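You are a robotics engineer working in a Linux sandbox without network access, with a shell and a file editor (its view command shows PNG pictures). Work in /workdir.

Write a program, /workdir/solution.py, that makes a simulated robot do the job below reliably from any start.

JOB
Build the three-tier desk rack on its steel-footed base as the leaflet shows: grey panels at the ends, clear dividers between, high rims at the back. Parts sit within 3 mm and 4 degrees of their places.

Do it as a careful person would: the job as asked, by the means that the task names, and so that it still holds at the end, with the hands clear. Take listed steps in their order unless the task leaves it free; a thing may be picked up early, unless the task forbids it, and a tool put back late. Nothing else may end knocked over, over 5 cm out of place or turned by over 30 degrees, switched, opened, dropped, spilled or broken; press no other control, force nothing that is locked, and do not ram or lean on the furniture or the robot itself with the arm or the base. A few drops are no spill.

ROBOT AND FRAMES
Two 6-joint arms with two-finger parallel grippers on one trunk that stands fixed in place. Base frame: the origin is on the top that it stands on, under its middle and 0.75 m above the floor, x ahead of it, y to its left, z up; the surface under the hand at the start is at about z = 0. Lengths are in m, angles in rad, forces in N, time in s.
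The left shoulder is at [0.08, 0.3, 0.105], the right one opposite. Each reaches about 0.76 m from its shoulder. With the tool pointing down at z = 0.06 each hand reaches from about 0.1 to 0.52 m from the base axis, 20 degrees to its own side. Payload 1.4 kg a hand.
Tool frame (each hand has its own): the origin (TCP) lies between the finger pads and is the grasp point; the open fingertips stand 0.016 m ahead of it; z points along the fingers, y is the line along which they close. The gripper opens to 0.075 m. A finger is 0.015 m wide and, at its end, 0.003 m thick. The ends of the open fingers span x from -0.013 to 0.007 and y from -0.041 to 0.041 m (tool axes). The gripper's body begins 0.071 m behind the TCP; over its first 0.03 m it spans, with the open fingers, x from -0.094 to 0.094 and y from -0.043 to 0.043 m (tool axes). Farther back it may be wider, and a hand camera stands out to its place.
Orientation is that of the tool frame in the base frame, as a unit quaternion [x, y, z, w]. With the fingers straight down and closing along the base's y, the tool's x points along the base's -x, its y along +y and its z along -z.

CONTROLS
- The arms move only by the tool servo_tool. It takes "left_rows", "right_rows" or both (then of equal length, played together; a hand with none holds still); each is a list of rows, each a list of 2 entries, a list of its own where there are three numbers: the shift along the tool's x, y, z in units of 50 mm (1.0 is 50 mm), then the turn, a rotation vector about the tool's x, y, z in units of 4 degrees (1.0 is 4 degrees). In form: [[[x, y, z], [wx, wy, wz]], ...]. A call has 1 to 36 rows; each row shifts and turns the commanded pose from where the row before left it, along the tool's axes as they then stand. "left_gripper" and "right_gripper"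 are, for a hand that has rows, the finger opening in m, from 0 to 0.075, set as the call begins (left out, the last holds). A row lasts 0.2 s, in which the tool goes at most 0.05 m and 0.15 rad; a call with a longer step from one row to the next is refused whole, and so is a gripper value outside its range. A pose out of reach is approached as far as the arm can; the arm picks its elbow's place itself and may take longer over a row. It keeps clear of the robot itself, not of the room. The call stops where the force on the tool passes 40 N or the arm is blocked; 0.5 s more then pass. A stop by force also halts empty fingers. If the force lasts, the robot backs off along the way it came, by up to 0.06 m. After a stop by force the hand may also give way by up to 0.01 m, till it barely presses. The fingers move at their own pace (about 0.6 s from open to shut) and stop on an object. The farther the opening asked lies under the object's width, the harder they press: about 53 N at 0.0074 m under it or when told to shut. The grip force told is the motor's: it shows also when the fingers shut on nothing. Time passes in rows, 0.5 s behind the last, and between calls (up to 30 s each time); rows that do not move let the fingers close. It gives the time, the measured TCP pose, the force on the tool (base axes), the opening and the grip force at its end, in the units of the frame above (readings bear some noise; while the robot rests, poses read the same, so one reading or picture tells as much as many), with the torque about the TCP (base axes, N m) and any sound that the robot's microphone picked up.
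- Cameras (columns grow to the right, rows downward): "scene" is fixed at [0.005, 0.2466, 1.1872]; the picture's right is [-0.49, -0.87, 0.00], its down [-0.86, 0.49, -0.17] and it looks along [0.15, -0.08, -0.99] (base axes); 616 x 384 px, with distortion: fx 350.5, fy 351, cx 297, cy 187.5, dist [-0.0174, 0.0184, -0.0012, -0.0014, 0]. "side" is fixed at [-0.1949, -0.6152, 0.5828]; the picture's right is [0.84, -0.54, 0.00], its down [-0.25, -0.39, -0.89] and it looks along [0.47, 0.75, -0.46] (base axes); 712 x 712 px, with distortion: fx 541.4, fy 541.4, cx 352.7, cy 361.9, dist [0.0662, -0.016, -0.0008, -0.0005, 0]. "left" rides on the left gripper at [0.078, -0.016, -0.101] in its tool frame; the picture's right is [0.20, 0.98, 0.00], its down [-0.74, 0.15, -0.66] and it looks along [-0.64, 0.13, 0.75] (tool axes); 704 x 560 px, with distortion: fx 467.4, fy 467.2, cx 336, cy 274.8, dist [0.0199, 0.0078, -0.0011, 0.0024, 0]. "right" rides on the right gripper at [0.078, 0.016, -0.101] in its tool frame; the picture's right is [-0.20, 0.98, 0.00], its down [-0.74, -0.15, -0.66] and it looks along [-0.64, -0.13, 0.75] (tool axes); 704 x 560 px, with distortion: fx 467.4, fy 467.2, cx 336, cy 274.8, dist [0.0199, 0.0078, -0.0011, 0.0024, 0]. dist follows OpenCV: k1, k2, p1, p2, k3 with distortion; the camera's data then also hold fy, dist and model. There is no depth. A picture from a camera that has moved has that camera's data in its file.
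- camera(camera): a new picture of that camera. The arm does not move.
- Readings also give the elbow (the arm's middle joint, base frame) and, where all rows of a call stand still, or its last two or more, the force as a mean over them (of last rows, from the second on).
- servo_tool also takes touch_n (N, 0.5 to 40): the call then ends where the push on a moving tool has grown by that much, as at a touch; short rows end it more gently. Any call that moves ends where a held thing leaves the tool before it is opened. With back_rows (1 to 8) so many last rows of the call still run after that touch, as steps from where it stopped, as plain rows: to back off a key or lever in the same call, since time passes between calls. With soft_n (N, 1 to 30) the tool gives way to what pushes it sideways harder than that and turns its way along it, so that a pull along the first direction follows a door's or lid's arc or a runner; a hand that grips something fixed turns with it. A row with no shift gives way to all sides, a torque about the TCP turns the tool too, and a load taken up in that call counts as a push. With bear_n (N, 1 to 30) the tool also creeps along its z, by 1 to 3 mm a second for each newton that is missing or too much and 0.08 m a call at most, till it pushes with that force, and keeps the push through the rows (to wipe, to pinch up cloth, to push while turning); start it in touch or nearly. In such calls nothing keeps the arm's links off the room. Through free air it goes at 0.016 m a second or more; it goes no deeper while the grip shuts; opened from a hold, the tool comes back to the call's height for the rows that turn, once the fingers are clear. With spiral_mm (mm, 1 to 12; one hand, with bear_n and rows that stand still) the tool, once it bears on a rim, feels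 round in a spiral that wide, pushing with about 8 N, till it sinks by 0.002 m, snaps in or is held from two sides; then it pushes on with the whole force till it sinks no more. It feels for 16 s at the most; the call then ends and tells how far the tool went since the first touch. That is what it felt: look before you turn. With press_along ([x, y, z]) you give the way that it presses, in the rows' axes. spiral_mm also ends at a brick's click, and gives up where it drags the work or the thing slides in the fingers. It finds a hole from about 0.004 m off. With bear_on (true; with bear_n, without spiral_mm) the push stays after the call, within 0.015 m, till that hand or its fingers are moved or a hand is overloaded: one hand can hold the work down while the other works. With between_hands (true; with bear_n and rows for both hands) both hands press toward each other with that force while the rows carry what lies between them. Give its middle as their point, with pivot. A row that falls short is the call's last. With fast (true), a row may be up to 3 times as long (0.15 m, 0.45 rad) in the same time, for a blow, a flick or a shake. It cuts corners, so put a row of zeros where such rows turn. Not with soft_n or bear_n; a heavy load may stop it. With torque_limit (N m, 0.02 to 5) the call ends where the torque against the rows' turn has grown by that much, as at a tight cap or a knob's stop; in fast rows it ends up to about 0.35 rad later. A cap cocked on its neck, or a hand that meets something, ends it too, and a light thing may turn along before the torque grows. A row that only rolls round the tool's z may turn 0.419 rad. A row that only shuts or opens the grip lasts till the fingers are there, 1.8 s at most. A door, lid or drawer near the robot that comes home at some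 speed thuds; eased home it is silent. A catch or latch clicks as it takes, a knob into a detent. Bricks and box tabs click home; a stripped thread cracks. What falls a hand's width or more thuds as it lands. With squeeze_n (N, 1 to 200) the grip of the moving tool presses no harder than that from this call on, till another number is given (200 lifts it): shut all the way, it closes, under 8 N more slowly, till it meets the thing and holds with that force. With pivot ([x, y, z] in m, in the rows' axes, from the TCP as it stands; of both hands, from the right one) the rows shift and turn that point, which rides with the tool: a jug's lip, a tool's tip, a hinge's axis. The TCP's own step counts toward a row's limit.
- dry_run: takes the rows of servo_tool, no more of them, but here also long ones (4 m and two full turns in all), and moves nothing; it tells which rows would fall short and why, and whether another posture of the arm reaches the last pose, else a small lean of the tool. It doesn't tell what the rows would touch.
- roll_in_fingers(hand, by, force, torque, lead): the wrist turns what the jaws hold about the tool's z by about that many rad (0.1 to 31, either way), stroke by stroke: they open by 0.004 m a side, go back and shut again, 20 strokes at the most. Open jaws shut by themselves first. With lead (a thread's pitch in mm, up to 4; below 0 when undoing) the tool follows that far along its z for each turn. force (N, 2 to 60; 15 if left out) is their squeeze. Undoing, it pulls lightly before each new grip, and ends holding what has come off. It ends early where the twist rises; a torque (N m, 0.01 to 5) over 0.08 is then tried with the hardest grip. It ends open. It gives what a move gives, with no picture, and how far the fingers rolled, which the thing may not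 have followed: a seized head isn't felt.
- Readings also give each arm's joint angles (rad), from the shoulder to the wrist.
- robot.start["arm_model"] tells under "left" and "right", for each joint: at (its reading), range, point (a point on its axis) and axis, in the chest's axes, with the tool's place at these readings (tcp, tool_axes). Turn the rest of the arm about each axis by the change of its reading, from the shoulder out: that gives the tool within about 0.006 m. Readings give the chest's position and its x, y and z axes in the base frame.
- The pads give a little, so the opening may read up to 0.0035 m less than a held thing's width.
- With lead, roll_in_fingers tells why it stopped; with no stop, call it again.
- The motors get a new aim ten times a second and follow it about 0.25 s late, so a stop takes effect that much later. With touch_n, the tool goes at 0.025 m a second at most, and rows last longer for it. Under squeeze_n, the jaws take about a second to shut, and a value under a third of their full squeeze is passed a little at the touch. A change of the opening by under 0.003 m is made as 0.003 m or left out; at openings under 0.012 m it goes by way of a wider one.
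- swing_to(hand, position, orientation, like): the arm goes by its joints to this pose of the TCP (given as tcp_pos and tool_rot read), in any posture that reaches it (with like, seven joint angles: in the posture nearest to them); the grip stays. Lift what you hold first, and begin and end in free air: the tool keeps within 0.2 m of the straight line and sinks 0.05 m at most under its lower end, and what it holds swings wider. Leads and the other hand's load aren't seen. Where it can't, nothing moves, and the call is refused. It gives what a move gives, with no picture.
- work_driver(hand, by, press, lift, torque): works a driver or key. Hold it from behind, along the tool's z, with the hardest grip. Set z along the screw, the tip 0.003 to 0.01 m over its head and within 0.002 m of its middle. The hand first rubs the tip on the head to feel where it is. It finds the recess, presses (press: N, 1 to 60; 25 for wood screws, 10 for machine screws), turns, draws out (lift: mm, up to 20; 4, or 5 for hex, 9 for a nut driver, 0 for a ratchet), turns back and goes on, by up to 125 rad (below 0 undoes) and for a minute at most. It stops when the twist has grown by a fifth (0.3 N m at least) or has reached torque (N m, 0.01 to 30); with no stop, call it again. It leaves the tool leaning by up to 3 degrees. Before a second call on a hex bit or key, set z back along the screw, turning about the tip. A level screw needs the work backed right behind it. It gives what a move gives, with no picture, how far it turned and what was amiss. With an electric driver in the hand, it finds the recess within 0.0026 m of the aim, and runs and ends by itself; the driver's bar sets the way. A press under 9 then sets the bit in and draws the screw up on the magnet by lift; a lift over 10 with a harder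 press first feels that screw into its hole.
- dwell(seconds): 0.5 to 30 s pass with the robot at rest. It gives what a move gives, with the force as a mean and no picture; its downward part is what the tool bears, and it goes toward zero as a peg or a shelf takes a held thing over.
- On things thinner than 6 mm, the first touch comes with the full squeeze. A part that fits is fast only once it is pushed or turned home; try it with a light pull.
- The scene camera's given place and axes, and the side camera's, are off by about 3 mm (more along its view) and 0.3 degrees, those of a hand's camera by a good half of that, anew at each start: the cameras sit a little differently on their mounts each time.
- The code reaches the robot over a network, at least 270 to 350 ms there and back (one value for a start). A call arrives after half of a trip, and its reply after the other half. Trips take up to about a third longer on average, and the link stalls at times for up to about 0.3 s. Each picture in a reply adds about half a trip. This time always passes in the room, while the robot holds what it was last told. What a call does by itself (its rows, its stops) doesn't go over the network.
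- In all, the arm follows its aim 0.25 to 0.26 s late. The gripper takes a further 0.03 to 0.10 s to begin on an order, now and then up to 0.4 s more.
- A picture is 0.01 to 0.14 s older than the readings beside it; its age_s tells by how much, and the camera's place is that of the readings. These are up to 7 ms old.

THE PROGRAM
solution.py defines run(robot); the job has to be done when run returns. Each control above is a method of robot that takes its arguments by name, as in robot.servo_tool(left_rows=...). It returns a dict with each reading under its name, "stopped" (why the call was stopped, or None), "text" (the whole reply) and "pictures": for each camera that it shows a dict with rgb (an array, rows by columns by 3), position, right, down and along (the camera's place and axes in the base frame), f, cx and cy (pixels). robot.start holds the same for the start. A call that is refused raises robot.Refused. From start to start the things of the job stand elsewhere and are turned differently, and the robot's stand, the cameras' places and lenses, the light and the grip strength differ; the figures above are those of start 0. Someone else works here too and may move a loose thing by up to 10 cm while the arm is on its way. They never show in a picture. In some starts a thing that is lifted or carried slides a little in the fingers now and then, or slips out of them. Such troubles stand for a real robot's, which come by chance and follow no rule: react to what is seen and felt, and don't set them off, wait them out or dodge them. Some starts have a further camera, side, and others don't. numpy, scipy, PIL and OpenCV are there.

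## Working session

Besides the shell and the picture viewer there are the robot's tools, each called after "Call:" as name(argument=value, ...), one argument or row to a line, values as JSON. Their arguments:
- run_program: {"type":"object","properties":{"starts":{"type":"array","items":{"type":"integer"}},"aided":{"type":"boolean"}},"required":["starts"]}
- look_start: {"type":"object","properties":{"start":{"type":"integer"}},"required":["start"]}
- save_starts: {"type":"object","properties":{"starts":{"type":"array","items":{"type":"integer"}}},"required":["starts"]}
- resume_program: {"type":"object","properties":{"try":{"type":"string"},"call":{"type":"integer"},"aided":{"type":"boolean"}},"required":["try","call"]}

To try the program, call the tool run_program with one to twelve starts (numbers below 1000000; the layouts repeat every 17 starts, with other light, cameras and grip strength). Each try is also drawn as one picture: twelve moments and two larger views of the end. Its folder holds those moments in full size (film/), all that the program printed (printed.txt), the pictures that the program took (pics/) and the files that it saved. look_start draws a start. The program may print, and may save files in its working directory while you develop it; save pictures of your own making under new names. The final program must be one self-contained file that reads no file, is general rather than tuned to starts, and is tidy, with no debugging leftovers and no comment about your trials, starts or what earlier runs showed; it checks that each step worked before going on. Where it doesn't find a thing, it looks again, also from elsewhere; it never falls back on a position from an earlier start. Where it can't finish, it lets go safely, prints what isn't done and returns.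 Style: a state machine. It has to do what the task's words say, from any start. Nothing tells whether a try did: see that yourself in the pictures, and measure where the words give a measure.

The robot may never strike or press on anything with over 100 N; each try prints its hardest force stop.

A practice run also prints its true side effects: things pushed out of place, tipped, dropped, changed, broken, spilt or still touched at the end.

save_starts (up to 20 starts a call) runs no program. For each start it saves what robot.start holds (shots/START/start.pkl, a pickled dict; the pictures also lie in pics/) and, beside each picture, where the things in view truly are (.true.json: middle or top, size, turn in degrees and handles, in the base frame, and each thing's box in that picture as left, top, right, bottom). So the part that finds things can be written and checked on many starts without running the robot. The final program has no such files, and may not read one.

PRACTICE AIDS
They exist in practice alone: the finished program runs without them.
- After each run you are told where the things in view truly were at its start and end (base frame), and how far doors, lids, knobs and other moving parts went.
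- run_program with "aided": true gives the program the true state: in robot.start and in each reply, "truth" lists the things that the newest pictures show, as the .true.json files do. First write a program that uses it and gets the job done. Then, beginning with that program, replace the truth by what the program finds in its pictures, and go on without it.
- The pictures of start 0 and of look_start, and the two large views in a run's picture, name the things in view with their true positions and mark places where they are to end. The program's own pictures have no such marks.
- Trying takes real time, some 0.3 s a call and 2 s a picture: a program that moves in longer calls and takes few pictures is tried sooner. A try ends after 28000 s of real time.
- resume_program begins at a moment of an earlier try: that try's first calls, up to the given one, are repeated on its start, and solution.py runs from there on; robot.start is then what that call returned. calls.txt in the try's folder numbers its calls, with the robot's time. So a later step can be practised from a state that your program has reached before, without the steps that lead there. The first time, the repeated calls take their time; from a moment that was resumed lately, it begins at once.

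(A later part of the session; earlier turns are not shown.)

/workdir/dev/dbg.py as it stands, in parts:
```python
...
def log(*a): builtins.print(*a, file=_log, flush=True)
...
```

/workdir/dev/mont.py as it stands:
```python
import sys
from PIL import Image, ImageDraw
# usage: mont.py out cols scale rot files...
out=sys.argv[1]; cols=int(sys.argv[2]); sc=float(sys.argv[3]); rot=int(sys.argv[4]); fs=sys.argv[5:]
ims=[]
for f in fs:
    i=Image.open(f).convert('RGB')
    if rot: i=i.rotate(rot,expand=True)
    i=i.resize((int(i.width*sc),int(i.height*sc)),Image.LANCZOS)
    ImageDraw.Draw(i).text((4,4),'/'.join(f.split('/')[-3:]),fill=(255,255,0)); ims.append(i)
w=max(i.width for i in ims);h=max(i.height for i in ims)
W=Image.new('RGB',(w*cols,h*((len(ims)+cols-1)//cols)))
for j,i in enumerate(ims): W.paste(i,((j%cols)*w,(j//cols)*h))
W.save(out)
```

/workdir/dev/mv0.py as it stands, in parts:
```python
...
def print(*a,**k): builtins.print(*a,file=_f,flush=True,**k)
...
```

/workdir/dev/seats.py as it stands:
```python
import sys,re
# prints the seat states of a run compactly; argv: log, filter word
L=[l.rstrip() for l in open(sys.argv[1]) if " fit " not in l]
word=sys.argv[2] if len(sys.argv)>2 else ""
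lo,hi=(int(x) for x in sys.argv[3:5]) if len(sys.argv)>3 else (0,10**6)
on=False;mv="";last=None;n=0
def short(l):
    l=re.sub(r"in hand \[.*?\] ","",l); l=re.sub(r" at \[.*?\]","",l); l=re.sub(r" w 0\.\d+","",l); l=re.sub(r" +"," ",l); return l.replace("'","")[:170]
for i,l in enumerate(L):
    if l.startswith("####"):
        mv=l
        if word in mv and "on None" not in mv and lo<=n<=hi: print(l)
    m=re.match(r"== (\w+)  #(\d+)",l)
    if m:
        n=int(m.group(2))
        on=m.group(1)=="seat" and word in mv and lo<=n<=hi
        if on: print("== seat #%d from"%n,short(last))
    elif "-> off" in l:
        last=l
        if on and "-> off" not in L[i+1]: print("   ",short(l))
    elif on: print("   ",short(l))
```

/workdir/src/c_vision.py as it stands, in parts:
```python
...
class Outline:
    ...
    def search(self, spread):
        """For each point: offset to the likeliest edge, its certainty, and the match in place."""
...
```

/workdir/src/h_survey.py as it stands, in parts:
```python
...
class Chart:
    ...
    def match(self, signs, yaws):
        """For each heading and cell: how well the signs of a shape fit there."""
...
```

```bash
cd /workdir; cat > dev/slides.py <<'E'
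import sys,re,glob,numpy as np
for f in sys.argv[1:]:
    mv="";st="";out=[];first=False
    for l in open(f+"/log.txt"):
        if l.startswith("####"): mv=re.sub(r" grip.*","",l[10:].strip())
        m=re.match(r"== (\w+)  #(\d+)",l)
        if m: prev=st;st=m.group(1);n=m.group(2);first=True
        if "-> off" in l and st in("carry","align") and first and (st=="carry" or prev=="carry"):
            first=False
            t=re.search(r"true \(\[(.*?)\], 'yaw', (.*?), 'tilt', (\d+)",l)
            if not t: continue
            e=np.array(re.search(r"off \[(.*?)\]",l).group(1).replace("|"," ").replace("-"," -").split(),float)
            h=re.search(r"in hand \[(.*?)\]",l).group(1)
            tr=np.array(t.group(1).split(","),float);dt=int(t.group(3))-np.hypot(*e[3:5])
            if st=="align" and (abs(e[:3]-tr).max()>4.5 or abs(dt)>2.5) or st=="carry" and (abs(e[2]-tr[2])>5 or abs(dt)>3): print(f[-7:],n,st,mv,"est-true",(e[:3]-tr).round(1),"tilt",t.group(3),"est",e[3:5].round(1),"hand",re.sub(" +"," ",h))
E
python dev/slides.py runs/012_* runs/014_* runs/010_* 2>&1 | cut -c1-190 | head -70
```

```text
start51 282 align shelf by left lean 42 est-true [-3.2 -5.6 -0.2] tilt 0 est [ 2.9 -1.4] hand  -1.2 0.1 -1.1 | 0.04 0.04 0.05
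start54 190 align grey panel by right lean 60 est-true [0.6 0.5 4.6] tilt 4 est [-0.8 -0.6] hand  -0.7 0.0 0.9 | 0.06 0.19 -0.04
start56 108 align clear divider by right lean 20 est-true [-0.2  0.   5.2] tilt 3 est [-2.8 -0.2] hand  1.2 -0.0 0.7 | 0.05 2.83 -0.02
start56 362 carry shelf by left lean 42 est-true [-21.9  -2.1  -5.8] tilt 1 est [ 0.1 -2.1] hand  1.0 -0.0 1.6 | 0.26 0.27 -0.05
start56 364 align shelf by left lean 42 est-true [-27.5  -5.8  -6.6] tilt 1 est [ 1.4 -3.5] hand  1.0 -0.0 1.6 | 0.23 0.27 -0.06
start63 59 carry grey panel by right lean 20 est-true [ 3.1  1.5 10.3] tilt 4 est [-1. -0.] hand  -1.0 0.1 -0.4 | 0.70 0.64 -0.19
start63 62 align grey panel by right lean 20 est-true [ 0.1  1.5 15.7] tilt 3 est [-0.  -1.4] hand  -1.1 0.1 -0.4 | 0.69 1.16 -0.23
start63 177 carry grey panel by right lean 30 est-true [4.9 3.  5.1] tilt 9 est [-4.8  1.6] hand  -2.5 0.2 0.0 | 0.22 4.77 -0.39
start63 181 align grey panel by right lean 30 est-true [0.8 0.3 8.9] tilt 5 est [-1.5 -0.5] hand  -2.8 0.2 0.3 | 0.30 6.03 -0.32
start63 226 carry grey panel by right lean 30 est-true [ 2.9  2.3 15. ] tilt 7 est [-5.4  1.9] hand  0.4 0.1 1.1 | 0.01 5.34 -0.33
start63 228 align grey panel by right lean 30 est-true [ 1.5  3.5 12.6] tilt 1 est [-0.5  0.5] hand  0.2 0.1 1.2 | 0.05 6.14 -0.23
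start63 233 carry grey panel by right lean 30 est-true [ 0.2 -0.9 14.7] tilt 1 est [ 0.5 -0.3] hand  0.2 0.2 1.2 | 0.12 6.48 -0.19
start63 235 align grey panel by right lean 30 est-true [-0.5 -0.9 13.4] tilt 2 est [-0.7  0.2] hand  0.3 0.2 1.1 | 0.20 6.65 -0.17
start63 270 align clear divider by right lean 30 est-true [ 0.5 -2.1  5.4] tilt 2 est [ 0.8 -0.9] hand  -0.0 0.1 -0.2 | 0.31 0.77 -0.08
start65 77 align grey panel by right lean 40 est-true [-0.6  0.4 10. ] tilt 6 est [-4.7 -0.7] hand  0.2 0.2 0.5 | 0.10 4.45 -0.25
start65 128 align clear divider by right lean 30 est-true [0.4 0.6 7.9] tilt 4 est [-3.3 -0.3] hand  0.0 0.2 0.8 | 0.21 4.12 -0.22
start65 205 carry grey panel by right lean 60 est-true [ 2.6  1.  13.2] tilt 5 est [-0.6  0.8] hand  0.2 0.0 -0.3 | -0.10 0.25 -0.42
start65 207 align grey panel by right lean 60 est-true [ 0.7  2.6 13.6] tilt 4 est [0.2 0. ] hand  0.2 0.0 -0.3 | -0.10 0.25 -0.42
start65 209 carry grey panel by right lean 60 est-true [ 0.4  3.1 13.8] tilt 3 est [ 0.1 -0. ] hand  0.2 0.0 -0.2 | -0.10 0.25 -0.42
start65 211 align grey panel by right lean 60 est-true [ 1.6  2.9 13.7] tilt 3 est [ 0.2 -0.2] hand  0.2 0.0 -0.2 | -0.10 0.25 -0.42
start65 213 carry grey panel by right lean 60 est-true [ 2.   2.1 13.9] tilt 3 est [ 0.1 -0.3] hand  0.2 0.0 -0.2 | -0.11 0.24 -0.42
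start65 215 align grey panel by right lean 60 est-true [ 3.1  2.5 14.2] tilt 3 est [ 0.2 -0.7] hand  0.2 0.0 -0.2 | -0.11 0.24 -0.42
start65 217 carry grey panel by right lean 60 est-true [ 2.7  2.5 14.5] tilt 3 est [ 0.2 -0.7] hand  0.2 0.0 -0.2 | -0.11 0.24 -0.42
start65 219 align grey panel by right lean 60 est-true [ 3.1  2.6 13.9] tilt 3 est [ 0.2 -0.6] hand  0.2 0.0 -0.2 | -0.11 0.24 -0.42
start54 156 carry grey panel by right lean 30 est-true [ 0.6  1.6 10.8] tilt 10 est [2.4 1.2] hand  -0.2 0.3 0.4 | 0.92 1.02 -0.63
start54 158 align grey panel by right lean 30 est-true [-0.4 -2.2 11.6] tilt 9 est [0.9 0.4] hand  -0.2 0.3 0.4 | 0.95 1.63 -0.73
start54 348 align grey panel by right lean 50 est-true [-0.7 -0.9  4.3] tilt 5 est [1.5 0.4] hand  1.0 0.0 -0.2 | 0.27 0.73 -0.31
start56 113 carry clear divider by right lean 20 est-true [1.7 0.5 9.3] tilt 3 est [-0.9  0.2] hand  0.8 0.0 -1.5 | 0.32 0.86 -0.21
start56 115 align clear divider by right lean 20 est-true [0.2 0.3 9.5] tilt 2 est [-0.5 -0.7] hand  0.9 0.0 -1.5 | 0.29 1.30 -0.20
start56 163 align shelf by left lean 20 est-true [2.7 0.6 7.8] tilt 0 est [ 0.3 -0.6] hand  0.5 -0.1 0.3 | 0.18 0.23 0.08
start56 192 carry grey panel by right lean 50 est-true [ 4.4  2.8 15.5] tilt 11 est [-2.4 -1.5] hand  1.2 0.1 -2.3 | 0.75 1.26 -0.80
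start56 194 align grey panel by right lean 50 est-true [ 1.4  4.2 17.7] tilt 9 est [-0.5 -1. ] hand  1.3 0.1 -2.5 | 0.74 1.84 -0.88
start61 387 align shelf by left lean 42 est-true [-1.3  5.7 -0.6] tilt 0 est [ 0.  -0.1] hand  1.4 0.0 -1.9 | 0.12 0.25 -0.03
```

```bash
cd /workdir; d=runs/014_start54; ls $d/ov | awk -F_ '$1>=150 && $1<=200' | tr '\n' ' '; python dev/mont.py /tmp/m.png 3 0.85 0 $d/ov/153_right.jpg $d/ov/157_right.jpg $d/ov/163_right.jpg $d/ov/187_right.jpg $d/ov/189_left.jpg runs/014_start52/ov/139_right.jpg
```

```text
151_right.jpg 153_right.jpg 157_right.jpg 159_right.jpg 163_right.jpg 167_right.jpg 171_right.jpg 175_right.jpg 179_right.jpg 183_right.jpg 185_right.jpg 187_right.jpg 190_left.jpg 194_right.jpg 195_left.jpg 199_right.jpg 200_left.jpg Traceback (most recent call last):
  File "/workdir/dev/mont.py", line 7, in <module>
    i=Image.open(f).convert('RGB')
      ~~~~~~~~~~^^^
    fp = builtins.open(filename, "rb")
FileNotFoundError: [Errno 2] No such file or directory: 'runs/014_start54/ov/189_left.jpg'
```

```bash
cd /workdir; d=runs/014_start54; python dev/mont.py /tmp/m.png 3 0.85 0 $d/ov/157_right.jpg $d/ov/187_right.jpg $d/ov/194_right.jpg runs/014_start56/ov/193_right.jpg runs/014_start56/ov/114_right.jpg runs/014_start52/ov/139_right.jpg
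```

```text
(no output)
```

View /tmp/m.png

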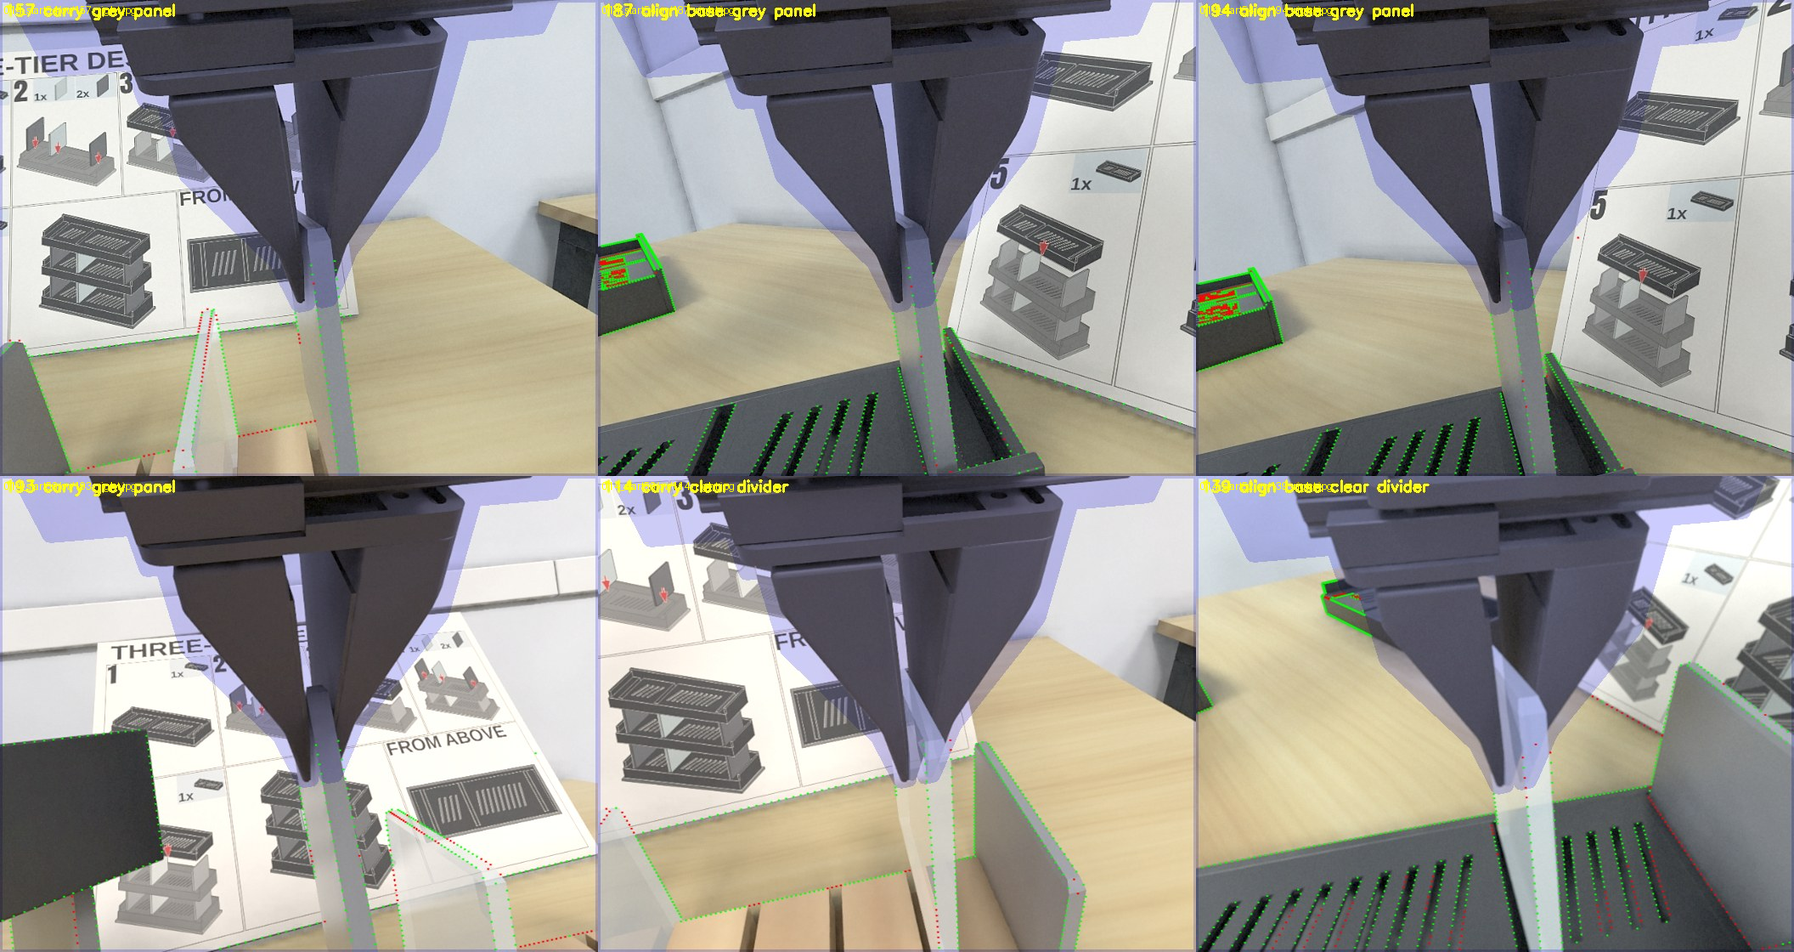

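```bash
cd /workdir; grep -H "TROUBLE" runs/0*/log.txt | sed 's/runs\///; s/\/log.txt:/ /' | sort | uniq -c | cut -c1-150; for s in 56 65; do grep -B4 -A1 "has left the fingers" runs/014_start$s/log.txt | cut -c1-330; done
```

```text
      1 010_start14 !! TROUBLE no clear way for the left arm
      1 010_start3 !! TROUBLE the panel2 is not where it was put
      1 010_start5 !! TROUBLE no clear way for the left arm
      1 010_start9 !! TROUBLE no clear way for the left arm
      1 012_start2 !! TROUBLE the left arm stopped: stopped in row 13 (left hand): the held thing left the tool; the commanded pose is now the measure
      1 012_start2 !! TROUBLE the left arm stopped: stopped in row 8 (left hand): the held thing left the tool; the commanded pose is now the measured
      2 012_start2 !! TROUBLE the shelf is not where it should be
      1 012_start2 !! TROUBLE the shelf is nowhere to be seen
      1 012_start51 !! TROUBLE the grey panel is not where it was
      1 012_start52 !! TROUBLE no clear way for the right arm
      4 012_start52 !! TROUBLE the right arm stopped: out of reach
      1 012_start54 !! TROUBLE the grey panel is not where it was
      3 012_start54 !! TROUBLE the left arm stopped: out of reach
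      1 012_start54 !! TROUBLE the shelf is not where it should be
      1 012_start55 !! TROUBLE the holder is not where it should be
      4 012_start55 !! TROUBLE the right arm stopped: out of reach
      1 012_start56 !! TROUBLE the left arm stopped: stopped in row 8 (left hand): the held thing left the tool; the commanded pose is now the measure
      1 012_start56 !! TROUBLE the shelf is not where it should be
      1 012_start56 !! TROUBLE the shelf is not where it was
      5 012_start59 !! TROUBLE the right arm stopped: out of reach
      1 012_start63 !! TROUBLE the grey panel is not where it was
      4 012_start65 !! TROUBLE the grey panel is not where it was
      1 012_start65 !! TROUBLE the holder is nowhere to be seen
      3 014_start55 !! TROUBLE no arm reaches for the grey panel
      1 014_start56 !! TROUBLE the shelf has left the fingers
      2 014_start61 !! TROUBLE the shelf does not go in
      2 014_start65 !! TROUBLE the shelf does not go in
      1 014_start65 !! TROUBLE the shelf has left the fingers
   -> rel [ -9.6   0.1 -24.5 |  0.09 -0.20  0.00] doubt [0.9 0.8 1.2] true ([0.482, 0.365, 0.025], 87.0, 0, 'est', [0.482, 0.366, 0.025])
   #141 t474 l n4 at [0.4341 0.3691 0.0465] miss [  0.5   0.5  -0.1 |  0.09  0.09 -0.11] dq [ 0  4 -6  4  2 -2] F [0.5, -0.6, 1.5] w 0.0279
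== grasp  #141 t474 real 1141
   #143 servo_tool | stopped in row 6 (left hand): the held thing left the tool; the commanded pose is now the measured one
!! TROUBLE the shelf has left the fingers
== recover  #143 t478 real 1144
   -> rel [-17.1  -0.1 -24.0 |  0.21 -0.10 -0.11] doubt [0.7 0.6 0.9] true ([0.188, 0.098, 0.025], -88.0, 0, 'est', [0.19, 0.098, 0.025])
   #126 t446 r n4 at [0.2386 0.1001 0.048 ] miss [ -0.2   0.3   1.2 |  0.11 -0.02  0.04] dq [ 1 -2 -2  2  0  0] F [1.2, 0.1, 1.5] w 0.0281
== grasp  #126 t446 real 1058
   #128 servo_tool | stopped in row 9 (right hand): the held thing left the tool; the commanded pose is now the measured one
!! TROUBLE the shelf has left the fingers
== recover  #128 t450 real 1062
```

```bash
cd /workdir; sed -n '462,525p' runs/014_start52/log.txt | grep -v "fit .* \(shelf\|leaflet\|holder\|base\)" | sed 's/ at \[[^]]*\]//; s/  */ /g' | cut -c1-190; python dev/seats.py runs/014_start52/log.txt "" 50 130 | head -40
```

```text
 #133 t453 r n3 miss [ -2.5 -3.9 14.9 | 0.70 -0.59 0.00] dq [ 0 -31 -15 30 -2 0] F [1.8, 0.5, 12.9] w 0.0052
 #134 t455 r n3 miss [ -2.0 -3.0 13.8 | 0.88 -0.61 0.14] dq [ 0 -30 -12 23 0 2] F [1.8, 0.1, 13.6] w 0.0052
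 #135 fit right clear divider x1 score 0.53 sup 57/ 98 d [ 0.3 -0.9 1.0 | -0.72 -0.37 -0.25] need 24 0.1s
 #135 fit right clear divider x1 score 0.74 sup 72/ 98 d [ -0.1 -2.2 0.7 | -3.58 -0.02 -0.14] need 31 wide 0.2s
 -> off [ 1.0 -4.3 37.0 | 0.56 -0.44 -0.41] doubt [0.8 1.3 1.7] in hand [ 1.1 0.1 -0.7 | 0.22 1.69 0.26] true ([1.1, -4.4, 35.6], 'yaw', 0.0, 'tilt', 2)
 #136 t459 r n3 miss [ 1.2 -0.9 12.1 | 1.19 -0.85 -0.22] dq [ -4 -23 -15 12 -1 0] F [1.4, -0.1, 12.2] w 0.0052
 #137 t460 r n3 miss [ 3.4 3.0 7.8 | 1.97 -1.41 -0.14] dq [ -3 -23 3 -22 -2 0] F [1.7, -0.7, 11.8] w 0.0052
 #138 t462 r n3 miss [ 6.2 7.0 3.9 | 2.04 -1.64 -0.13] dq [ -2 -7 -4 -35 -5 0] F [3.5, 2.1, 11.6] w 0.0052
 #139 fit right clear divider x1 score 0.13 sup 13/ 95 d [ 0.2 -0.1 0.2 | -0.01 -0.03 0.06] need 24 0.0s
 #139 fit right clear divider x1 score 0.70 sup 67/ 95 d [ -0.3 -7.0 -1.3 | -14.38 -0.59 0.61] need 31 wide 0.2s
 ~~ wide fit taken for clear divider
 -> off [ 0.4 3.3 23.8 | -11.38 -1.28 0.15] doubt [0.7 2.7 3.8] in hand [ 1.5 0.4 -0.1 | 0.62 16.05 -0.34] true ([0.6, 5.0, 25.6], 'yaw', 0.0, 'tilt', 14)
 #140 t466 r n6 miss [ -2.8 -1.7 -6.0 | -0.36 0.55 0.11] dq [ 2 -2 24 -11 4 -2] F [2.6, 2.9, 1.1] w 0.0052
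 #141 t468 r n2 miss [ 1.0 1.2 1.6 | 0.38 -0.33 -0.03] dq [ 0 -1 -2 -5 -1 0] F [0.8, 0.3, -1.9] w 0.0052
 #142 t469 r n2 miss [ 0.5 1.4 -9.2 | -1.06 0.56 0.05] dq [ 2 24 3 -6 -2 0] F [-0.9, -3.2, -1.7] w 0.0052
 #143 fit right clear divider x1 score 0.69 sup 61/ 85 d [ -0.2 -0.2 -0.2 | -1.10 0.08 -0.01] need 24 0.2s
 #143 fit right clear divider x1 score 0.70 sup 63/ 85 d [ -0.1 -0.3 -0.3 | -2.23 0.28 -0.02] need 29 wide 0.2s
 -> off [ -1.1 -0.6 35.4 | -2.52 -0.88 -0.10] doubt [0.7 2.3 3.7] in hand [ 1.2 0.4 -0.0 | 0.50 17.13 -0.28] true ([-1.0, 0.3, 38.6], 'yaw', 0.0, 'tilt', 5)
 #144 t473 r n3 miss [ 0.5 0.8 -3.6 | 0.26 -0.13 -0.10] dq [ 0 0 16 -21 0 -2] F [2.7, 4.9, 1.0] w 0.0052
 #145 t474 r n2 miss [ 0.3 0.5 0.9 | 0.15 -0.10 -0.00] dq [ 0 -1 -1 -1 0 0] F [1.7, 0.1, -3.6] w 0.0052
 #146 fit right clear divider x1 score 0.70 sup 61/ 84 d [ -0.1 -0.1 -0.1 | -0.64 0.09 -0.03] need 24 0.1s
 #146 fit right clear divider x1 score 0.70 sup 63/ 84 d [ -0.1 -0.2 -0.2 | -1.27 0.18 -0.03] need 29 wide 0.4s
 -> off [ -1.0 -0.6 21.3 | -0.59 -0.60 -0.20] doubt [0.6 2.1 3.6] in hand [ 1.1 0.4 0.0 | 0.40 17.77 -0.22] true ([-1.5, 1.1, 24.6], 'yaw', 0.0, 'tilt', 2)
== seat #146 t474 real 1137
 #147 t478 r n5 miss [ 0.2 -0.4 -3.4 | 0.02 -0.18 0.04] dq [ 0 -1 15 -16 -2 2] F [2.8, 3.6, 1.2] w 0.0052
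 #148 t480 r n5 miss [ -0.7 0.4 2.0 | 0.44 -0.29 0.11] dq [ 2 -9 5 -5 0 0] F [3.0, 2.8, 3.6] w 0.0052
 #149 fit right clear divider x1 score 0.72 sup 52/ 67 d [ -0.1 -0.1 -0.0 | -0.34 0.04 -0.00] need 24 0.1s
 #149 fit right clear divider x1 score 0.73 sup 52/ 67 d [ -0.1 -0.2 -0.1 | -0.85 0.13 0.01] need 29 wide 0.3s
 -> off [ -0.6 -0.9 -2.9 | 0.40 -0.80 0.18] doubt [0.6 2.2 3.7] in hand [ 1.1 0.4 0.1 | 0.36 18.11 -0.20] true ([-1.0, 0.3, 0.6], 'yaw', 0.0, 'tilt', 1)
== release #149 t480 real 1148
 #152 t488 r n13 miss [ -0.8 -0.2 -7.4 | -1.25 0.92 0.09] dq [ 1 20 -2 8 2 0] F [-3.1, -3.5, -2.5] w 0.0282
== check #152 t488 real 1154
 #153 fit right clear divider x1 score 0.67 sup 90/ 129 d [ -0.1 0.1 0.2 | -0.10 0.08 0.06] need 27 0.3s
 #153 fit right clear divider x1 score 0.67 sup 90/ 129 d [ -0.1 -0.1 0.3 | -0.17 0.11 0.04] need 38 wide 0.4s
 -> off [ -0.1 0.1 0.2 | -0.09 0.08 0.05] doubt [0.6 0.8 0.8] in hand true ([-0.4, -0.6, -0.4], 'yaw', 0.0, 'tilt', 0)
== choose #153 t488 real 1158
#### move grey panel by right lean 10 grip [-0.    -0.006  0.026] q 0.16 to [ 0.333 -0.025  0.069] -35 on base
== seat #85 from  -> off [ -0.0 1.5 28.4 | -7.33 -0.16 0.38] doubt [0.8 3. 4.4] true ([-0.7, 1.2, 31.6], yaw, 0.0, tilt, 7)
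     #86 t337 r n12 miss [ 2.9 5.2 17.6 | 2.46 -2.20 0.31] dq [ 2 -33 -14 -10 7 0] F [0.3, 1.7, 10.1]
     #87 t342 r n21 miss [ 5.4 7.0 -3.7 | 1.54 -1.03 0.16] dq [ 1 8 15 -55 8 -2] F [4.3, 5.0, -0.5]
     #88 t344 r n5 miss [ 0.0 1.2 6.0 | 0.90 -0.64 0.16] dq [ 0 -16 1 -4 5 0] F [1.9, 2.4, 4.2]
     -> off [ 0.1 8.8 0.4 | 3.07 0.19 0.21] doubt [0.8 3.2 4.5] true ([-0.2, 3.9, 4.6], yaw, 0.0, tilt, 7)
== seat #111 from  -> off [ 0.4 0.9 21.7 | 0.52 0.17 0.11] doubt [0.6 0.5 0.6] true ([-0.1, 0.3, 21.6], yaw, 0.0, tilt, 1)
     #112 t399 r n5 miss [ -0.2 0.7 0.6 | 0.26 0.05 0.11] dq [ 0 -1 -1 0 4 1] F [3.4, 4.4, 1.3]
     #113 t402 r n7 miss [ -0.5 0.0 4.9 | 0.30 -0.13 0.02] dq [ 0 -7 -9 11 2 0] F [3.6, 3.7, 3.9]
     -> off [ 0.3 -0.5 0.0 | 0.93 0.52 0.10] doubt [0.6 0.6 0.7] true ([-0.4, -1.0, 0.6], yaw, 0.0, tilt, 1)
#### move clear divider by right lean 10 grip [-0.    -0.006  0.026] q 0.17 to [0.261 0.025 0.069] -35 on base
```

```bash
cd /workdir; for d in runs/014_* runs/012_*; do for w in "move grey" "move clear"; do python dev/seats.py $d/log.txt "$w" | awk -v d=${d##*/} '/^== seat/{if(n>1||(z>3))print d, s, "=>", t; s=$0; sub(/.*#/,"#",s); sub(/from.*off/,"",s); sub(/doubt.*true/,"T",s); t="";n=0;z=0} /-> off/&&!/== seat/{x=$0; sub(/.*true/,"",x); t=t x; n++; split(x,a,/[],]/); z=a[3]+0} END{if(n>1||z>3)print d,s,"=>",t}'; done; done | sed 's/yaw, //g; s/tilt, /t/g' | cut -c1-210; grep -c "== seat" runs/014_*/log.txt | tr '\n' ' '
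```

```text
014_start2 #122  [ 1.5 0.7 23.2 | -0.49 1.36 -0.02] T ([1.4, 0.2, 22.6], -180.0, t1) =>  ([-0.0, -1.5, 12.6], 179.0, t2) ([-0.5, -0.7, 12.6], -180.0, t4)
014_start52 #85  [ -0.0 1.5 28.4 | -7.33 -0.16 0.38] T ([-0.7, 1.2, 31.6], 0.0, t7) =>  ([-0.2, 3.9, 4.6], 0.0, t7)
014_start54 #82  [ 0.9 1.1 21.4 | -0.70 0.78 -0.60] T ([0.7, 1.8, 20.6], 179.0, t1) =>  ([-0.3, -1.6, 13.6], 178.0, t3) ([-1.6, -7.2, 12.6], 179.0, t5)
014_start54 #112  [ 1.8 0.7 22.3 | -0.87 1.00 -0.07] T ([1.2, 1.9, 21.6], -180.0, t2) =>  ([1.8, 1.1, 11.6], -180.0, t3) ([1.7, 1.9, 10.6], -179.0, t5)
014_start54 #179  [ 0.1 -0.2 43.4 | 0.57 0.81 -0.19] T ([-0.2, 0.9, 32.6], -180.0, t7) =>  ([-1.1, -4.0, 2.6], -180.0, t4) ([-0.4, -3.4, 1.6], -180.0, t4)
014_start56 #229  [ -2.6 2.5 39.9 | 0.02 -0.56 -0.22] T ([-2.6, 1.8, 36.6], 0.0, t1) =>  ([0.3, 0.5, -0.4], 0.0, t0) ([1.1, -0.1, -0.4], 0.0, t1)
014_start56 #126  [ -0.3 0.4 21.9 | -0.22 0.21 -0.01] T ([-0.8, 1.1, 13.6], 0.0, t2) =>  ([0.6, 1.2, 0.6], 0.0, t1) ([0.6, 1.2, -0.4], 0.0, t1)
012_start51 #198  [ 1.2 0.1 15.8 | -0.01 0.75 0.70] T ([0.6, -0.8, 15.6], 1.0, t1) =>  ([0.4, 1.2, -0.4], 0.0, t1) ([-0.6, 1.1, -0.4], 0.0, t1)
012_start56 #200  [ -0.8 0.7 21.8 | -0.02 -0.16 0.13] T ([-0.2, 1.3, 17.6], 0.0, t2) =>  ([1.2, 1.4, 0.6], 0.0, t1) ([2.0, 0.7, -0.4], 0.0, t2)
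012_start56 #229  [ 0.1 0.3 21.7 | 0.63 0.26 0.49] T ([0.1, 0.1, 19.6], 1.0, t1) =>  ([0.2, -1.3, 9.6], 1.0, t4) ([0.9, -2.0, 8.6], 1.0, t7)
012_start59 #136  [ -0.7 -0.9 20.5 | -0.15 -0.14 0.41] T ([0.5, -0.4, 19.6], 1.0, t0) =>  ([0.5, -0.4, 9.6], 0.0, t0)
012_start63 #207  [ 2.7 0.9 27.1 | -1.30 -1.27 -1.21] T ([1.8, 0.8, 25.6], 0.0, t1) =>  ([1.5, -0.6, 0.6], 0.0, t2) ([1.3, -2.0, 0.6], 0.0, t3)
012_start65 #90  [ 0.4 0.5 19.6 | 0.04 -0.06 -0.07] T ([0.3, 0.4, 19.6], 0.0, t0) =>  ([0.0, 8.6, 12.6], 0.0, t5) ([0.5, 10.8, 11.6], 0.0, t6)
runs/014_start2/log.txt:9 runs/014_start52/log.txt:9 runs/014_start54/log.txt:11 runs/014_start55/log.txt:0 runs/014_start56/log.txt:8 runs/014_start59/log.txt:8 runs/014_start61/log.txt:18 runs/014_start65/log.txt:18 runs/014_start7/log.txt:9 runs/014_start84/log.txt:8 
```

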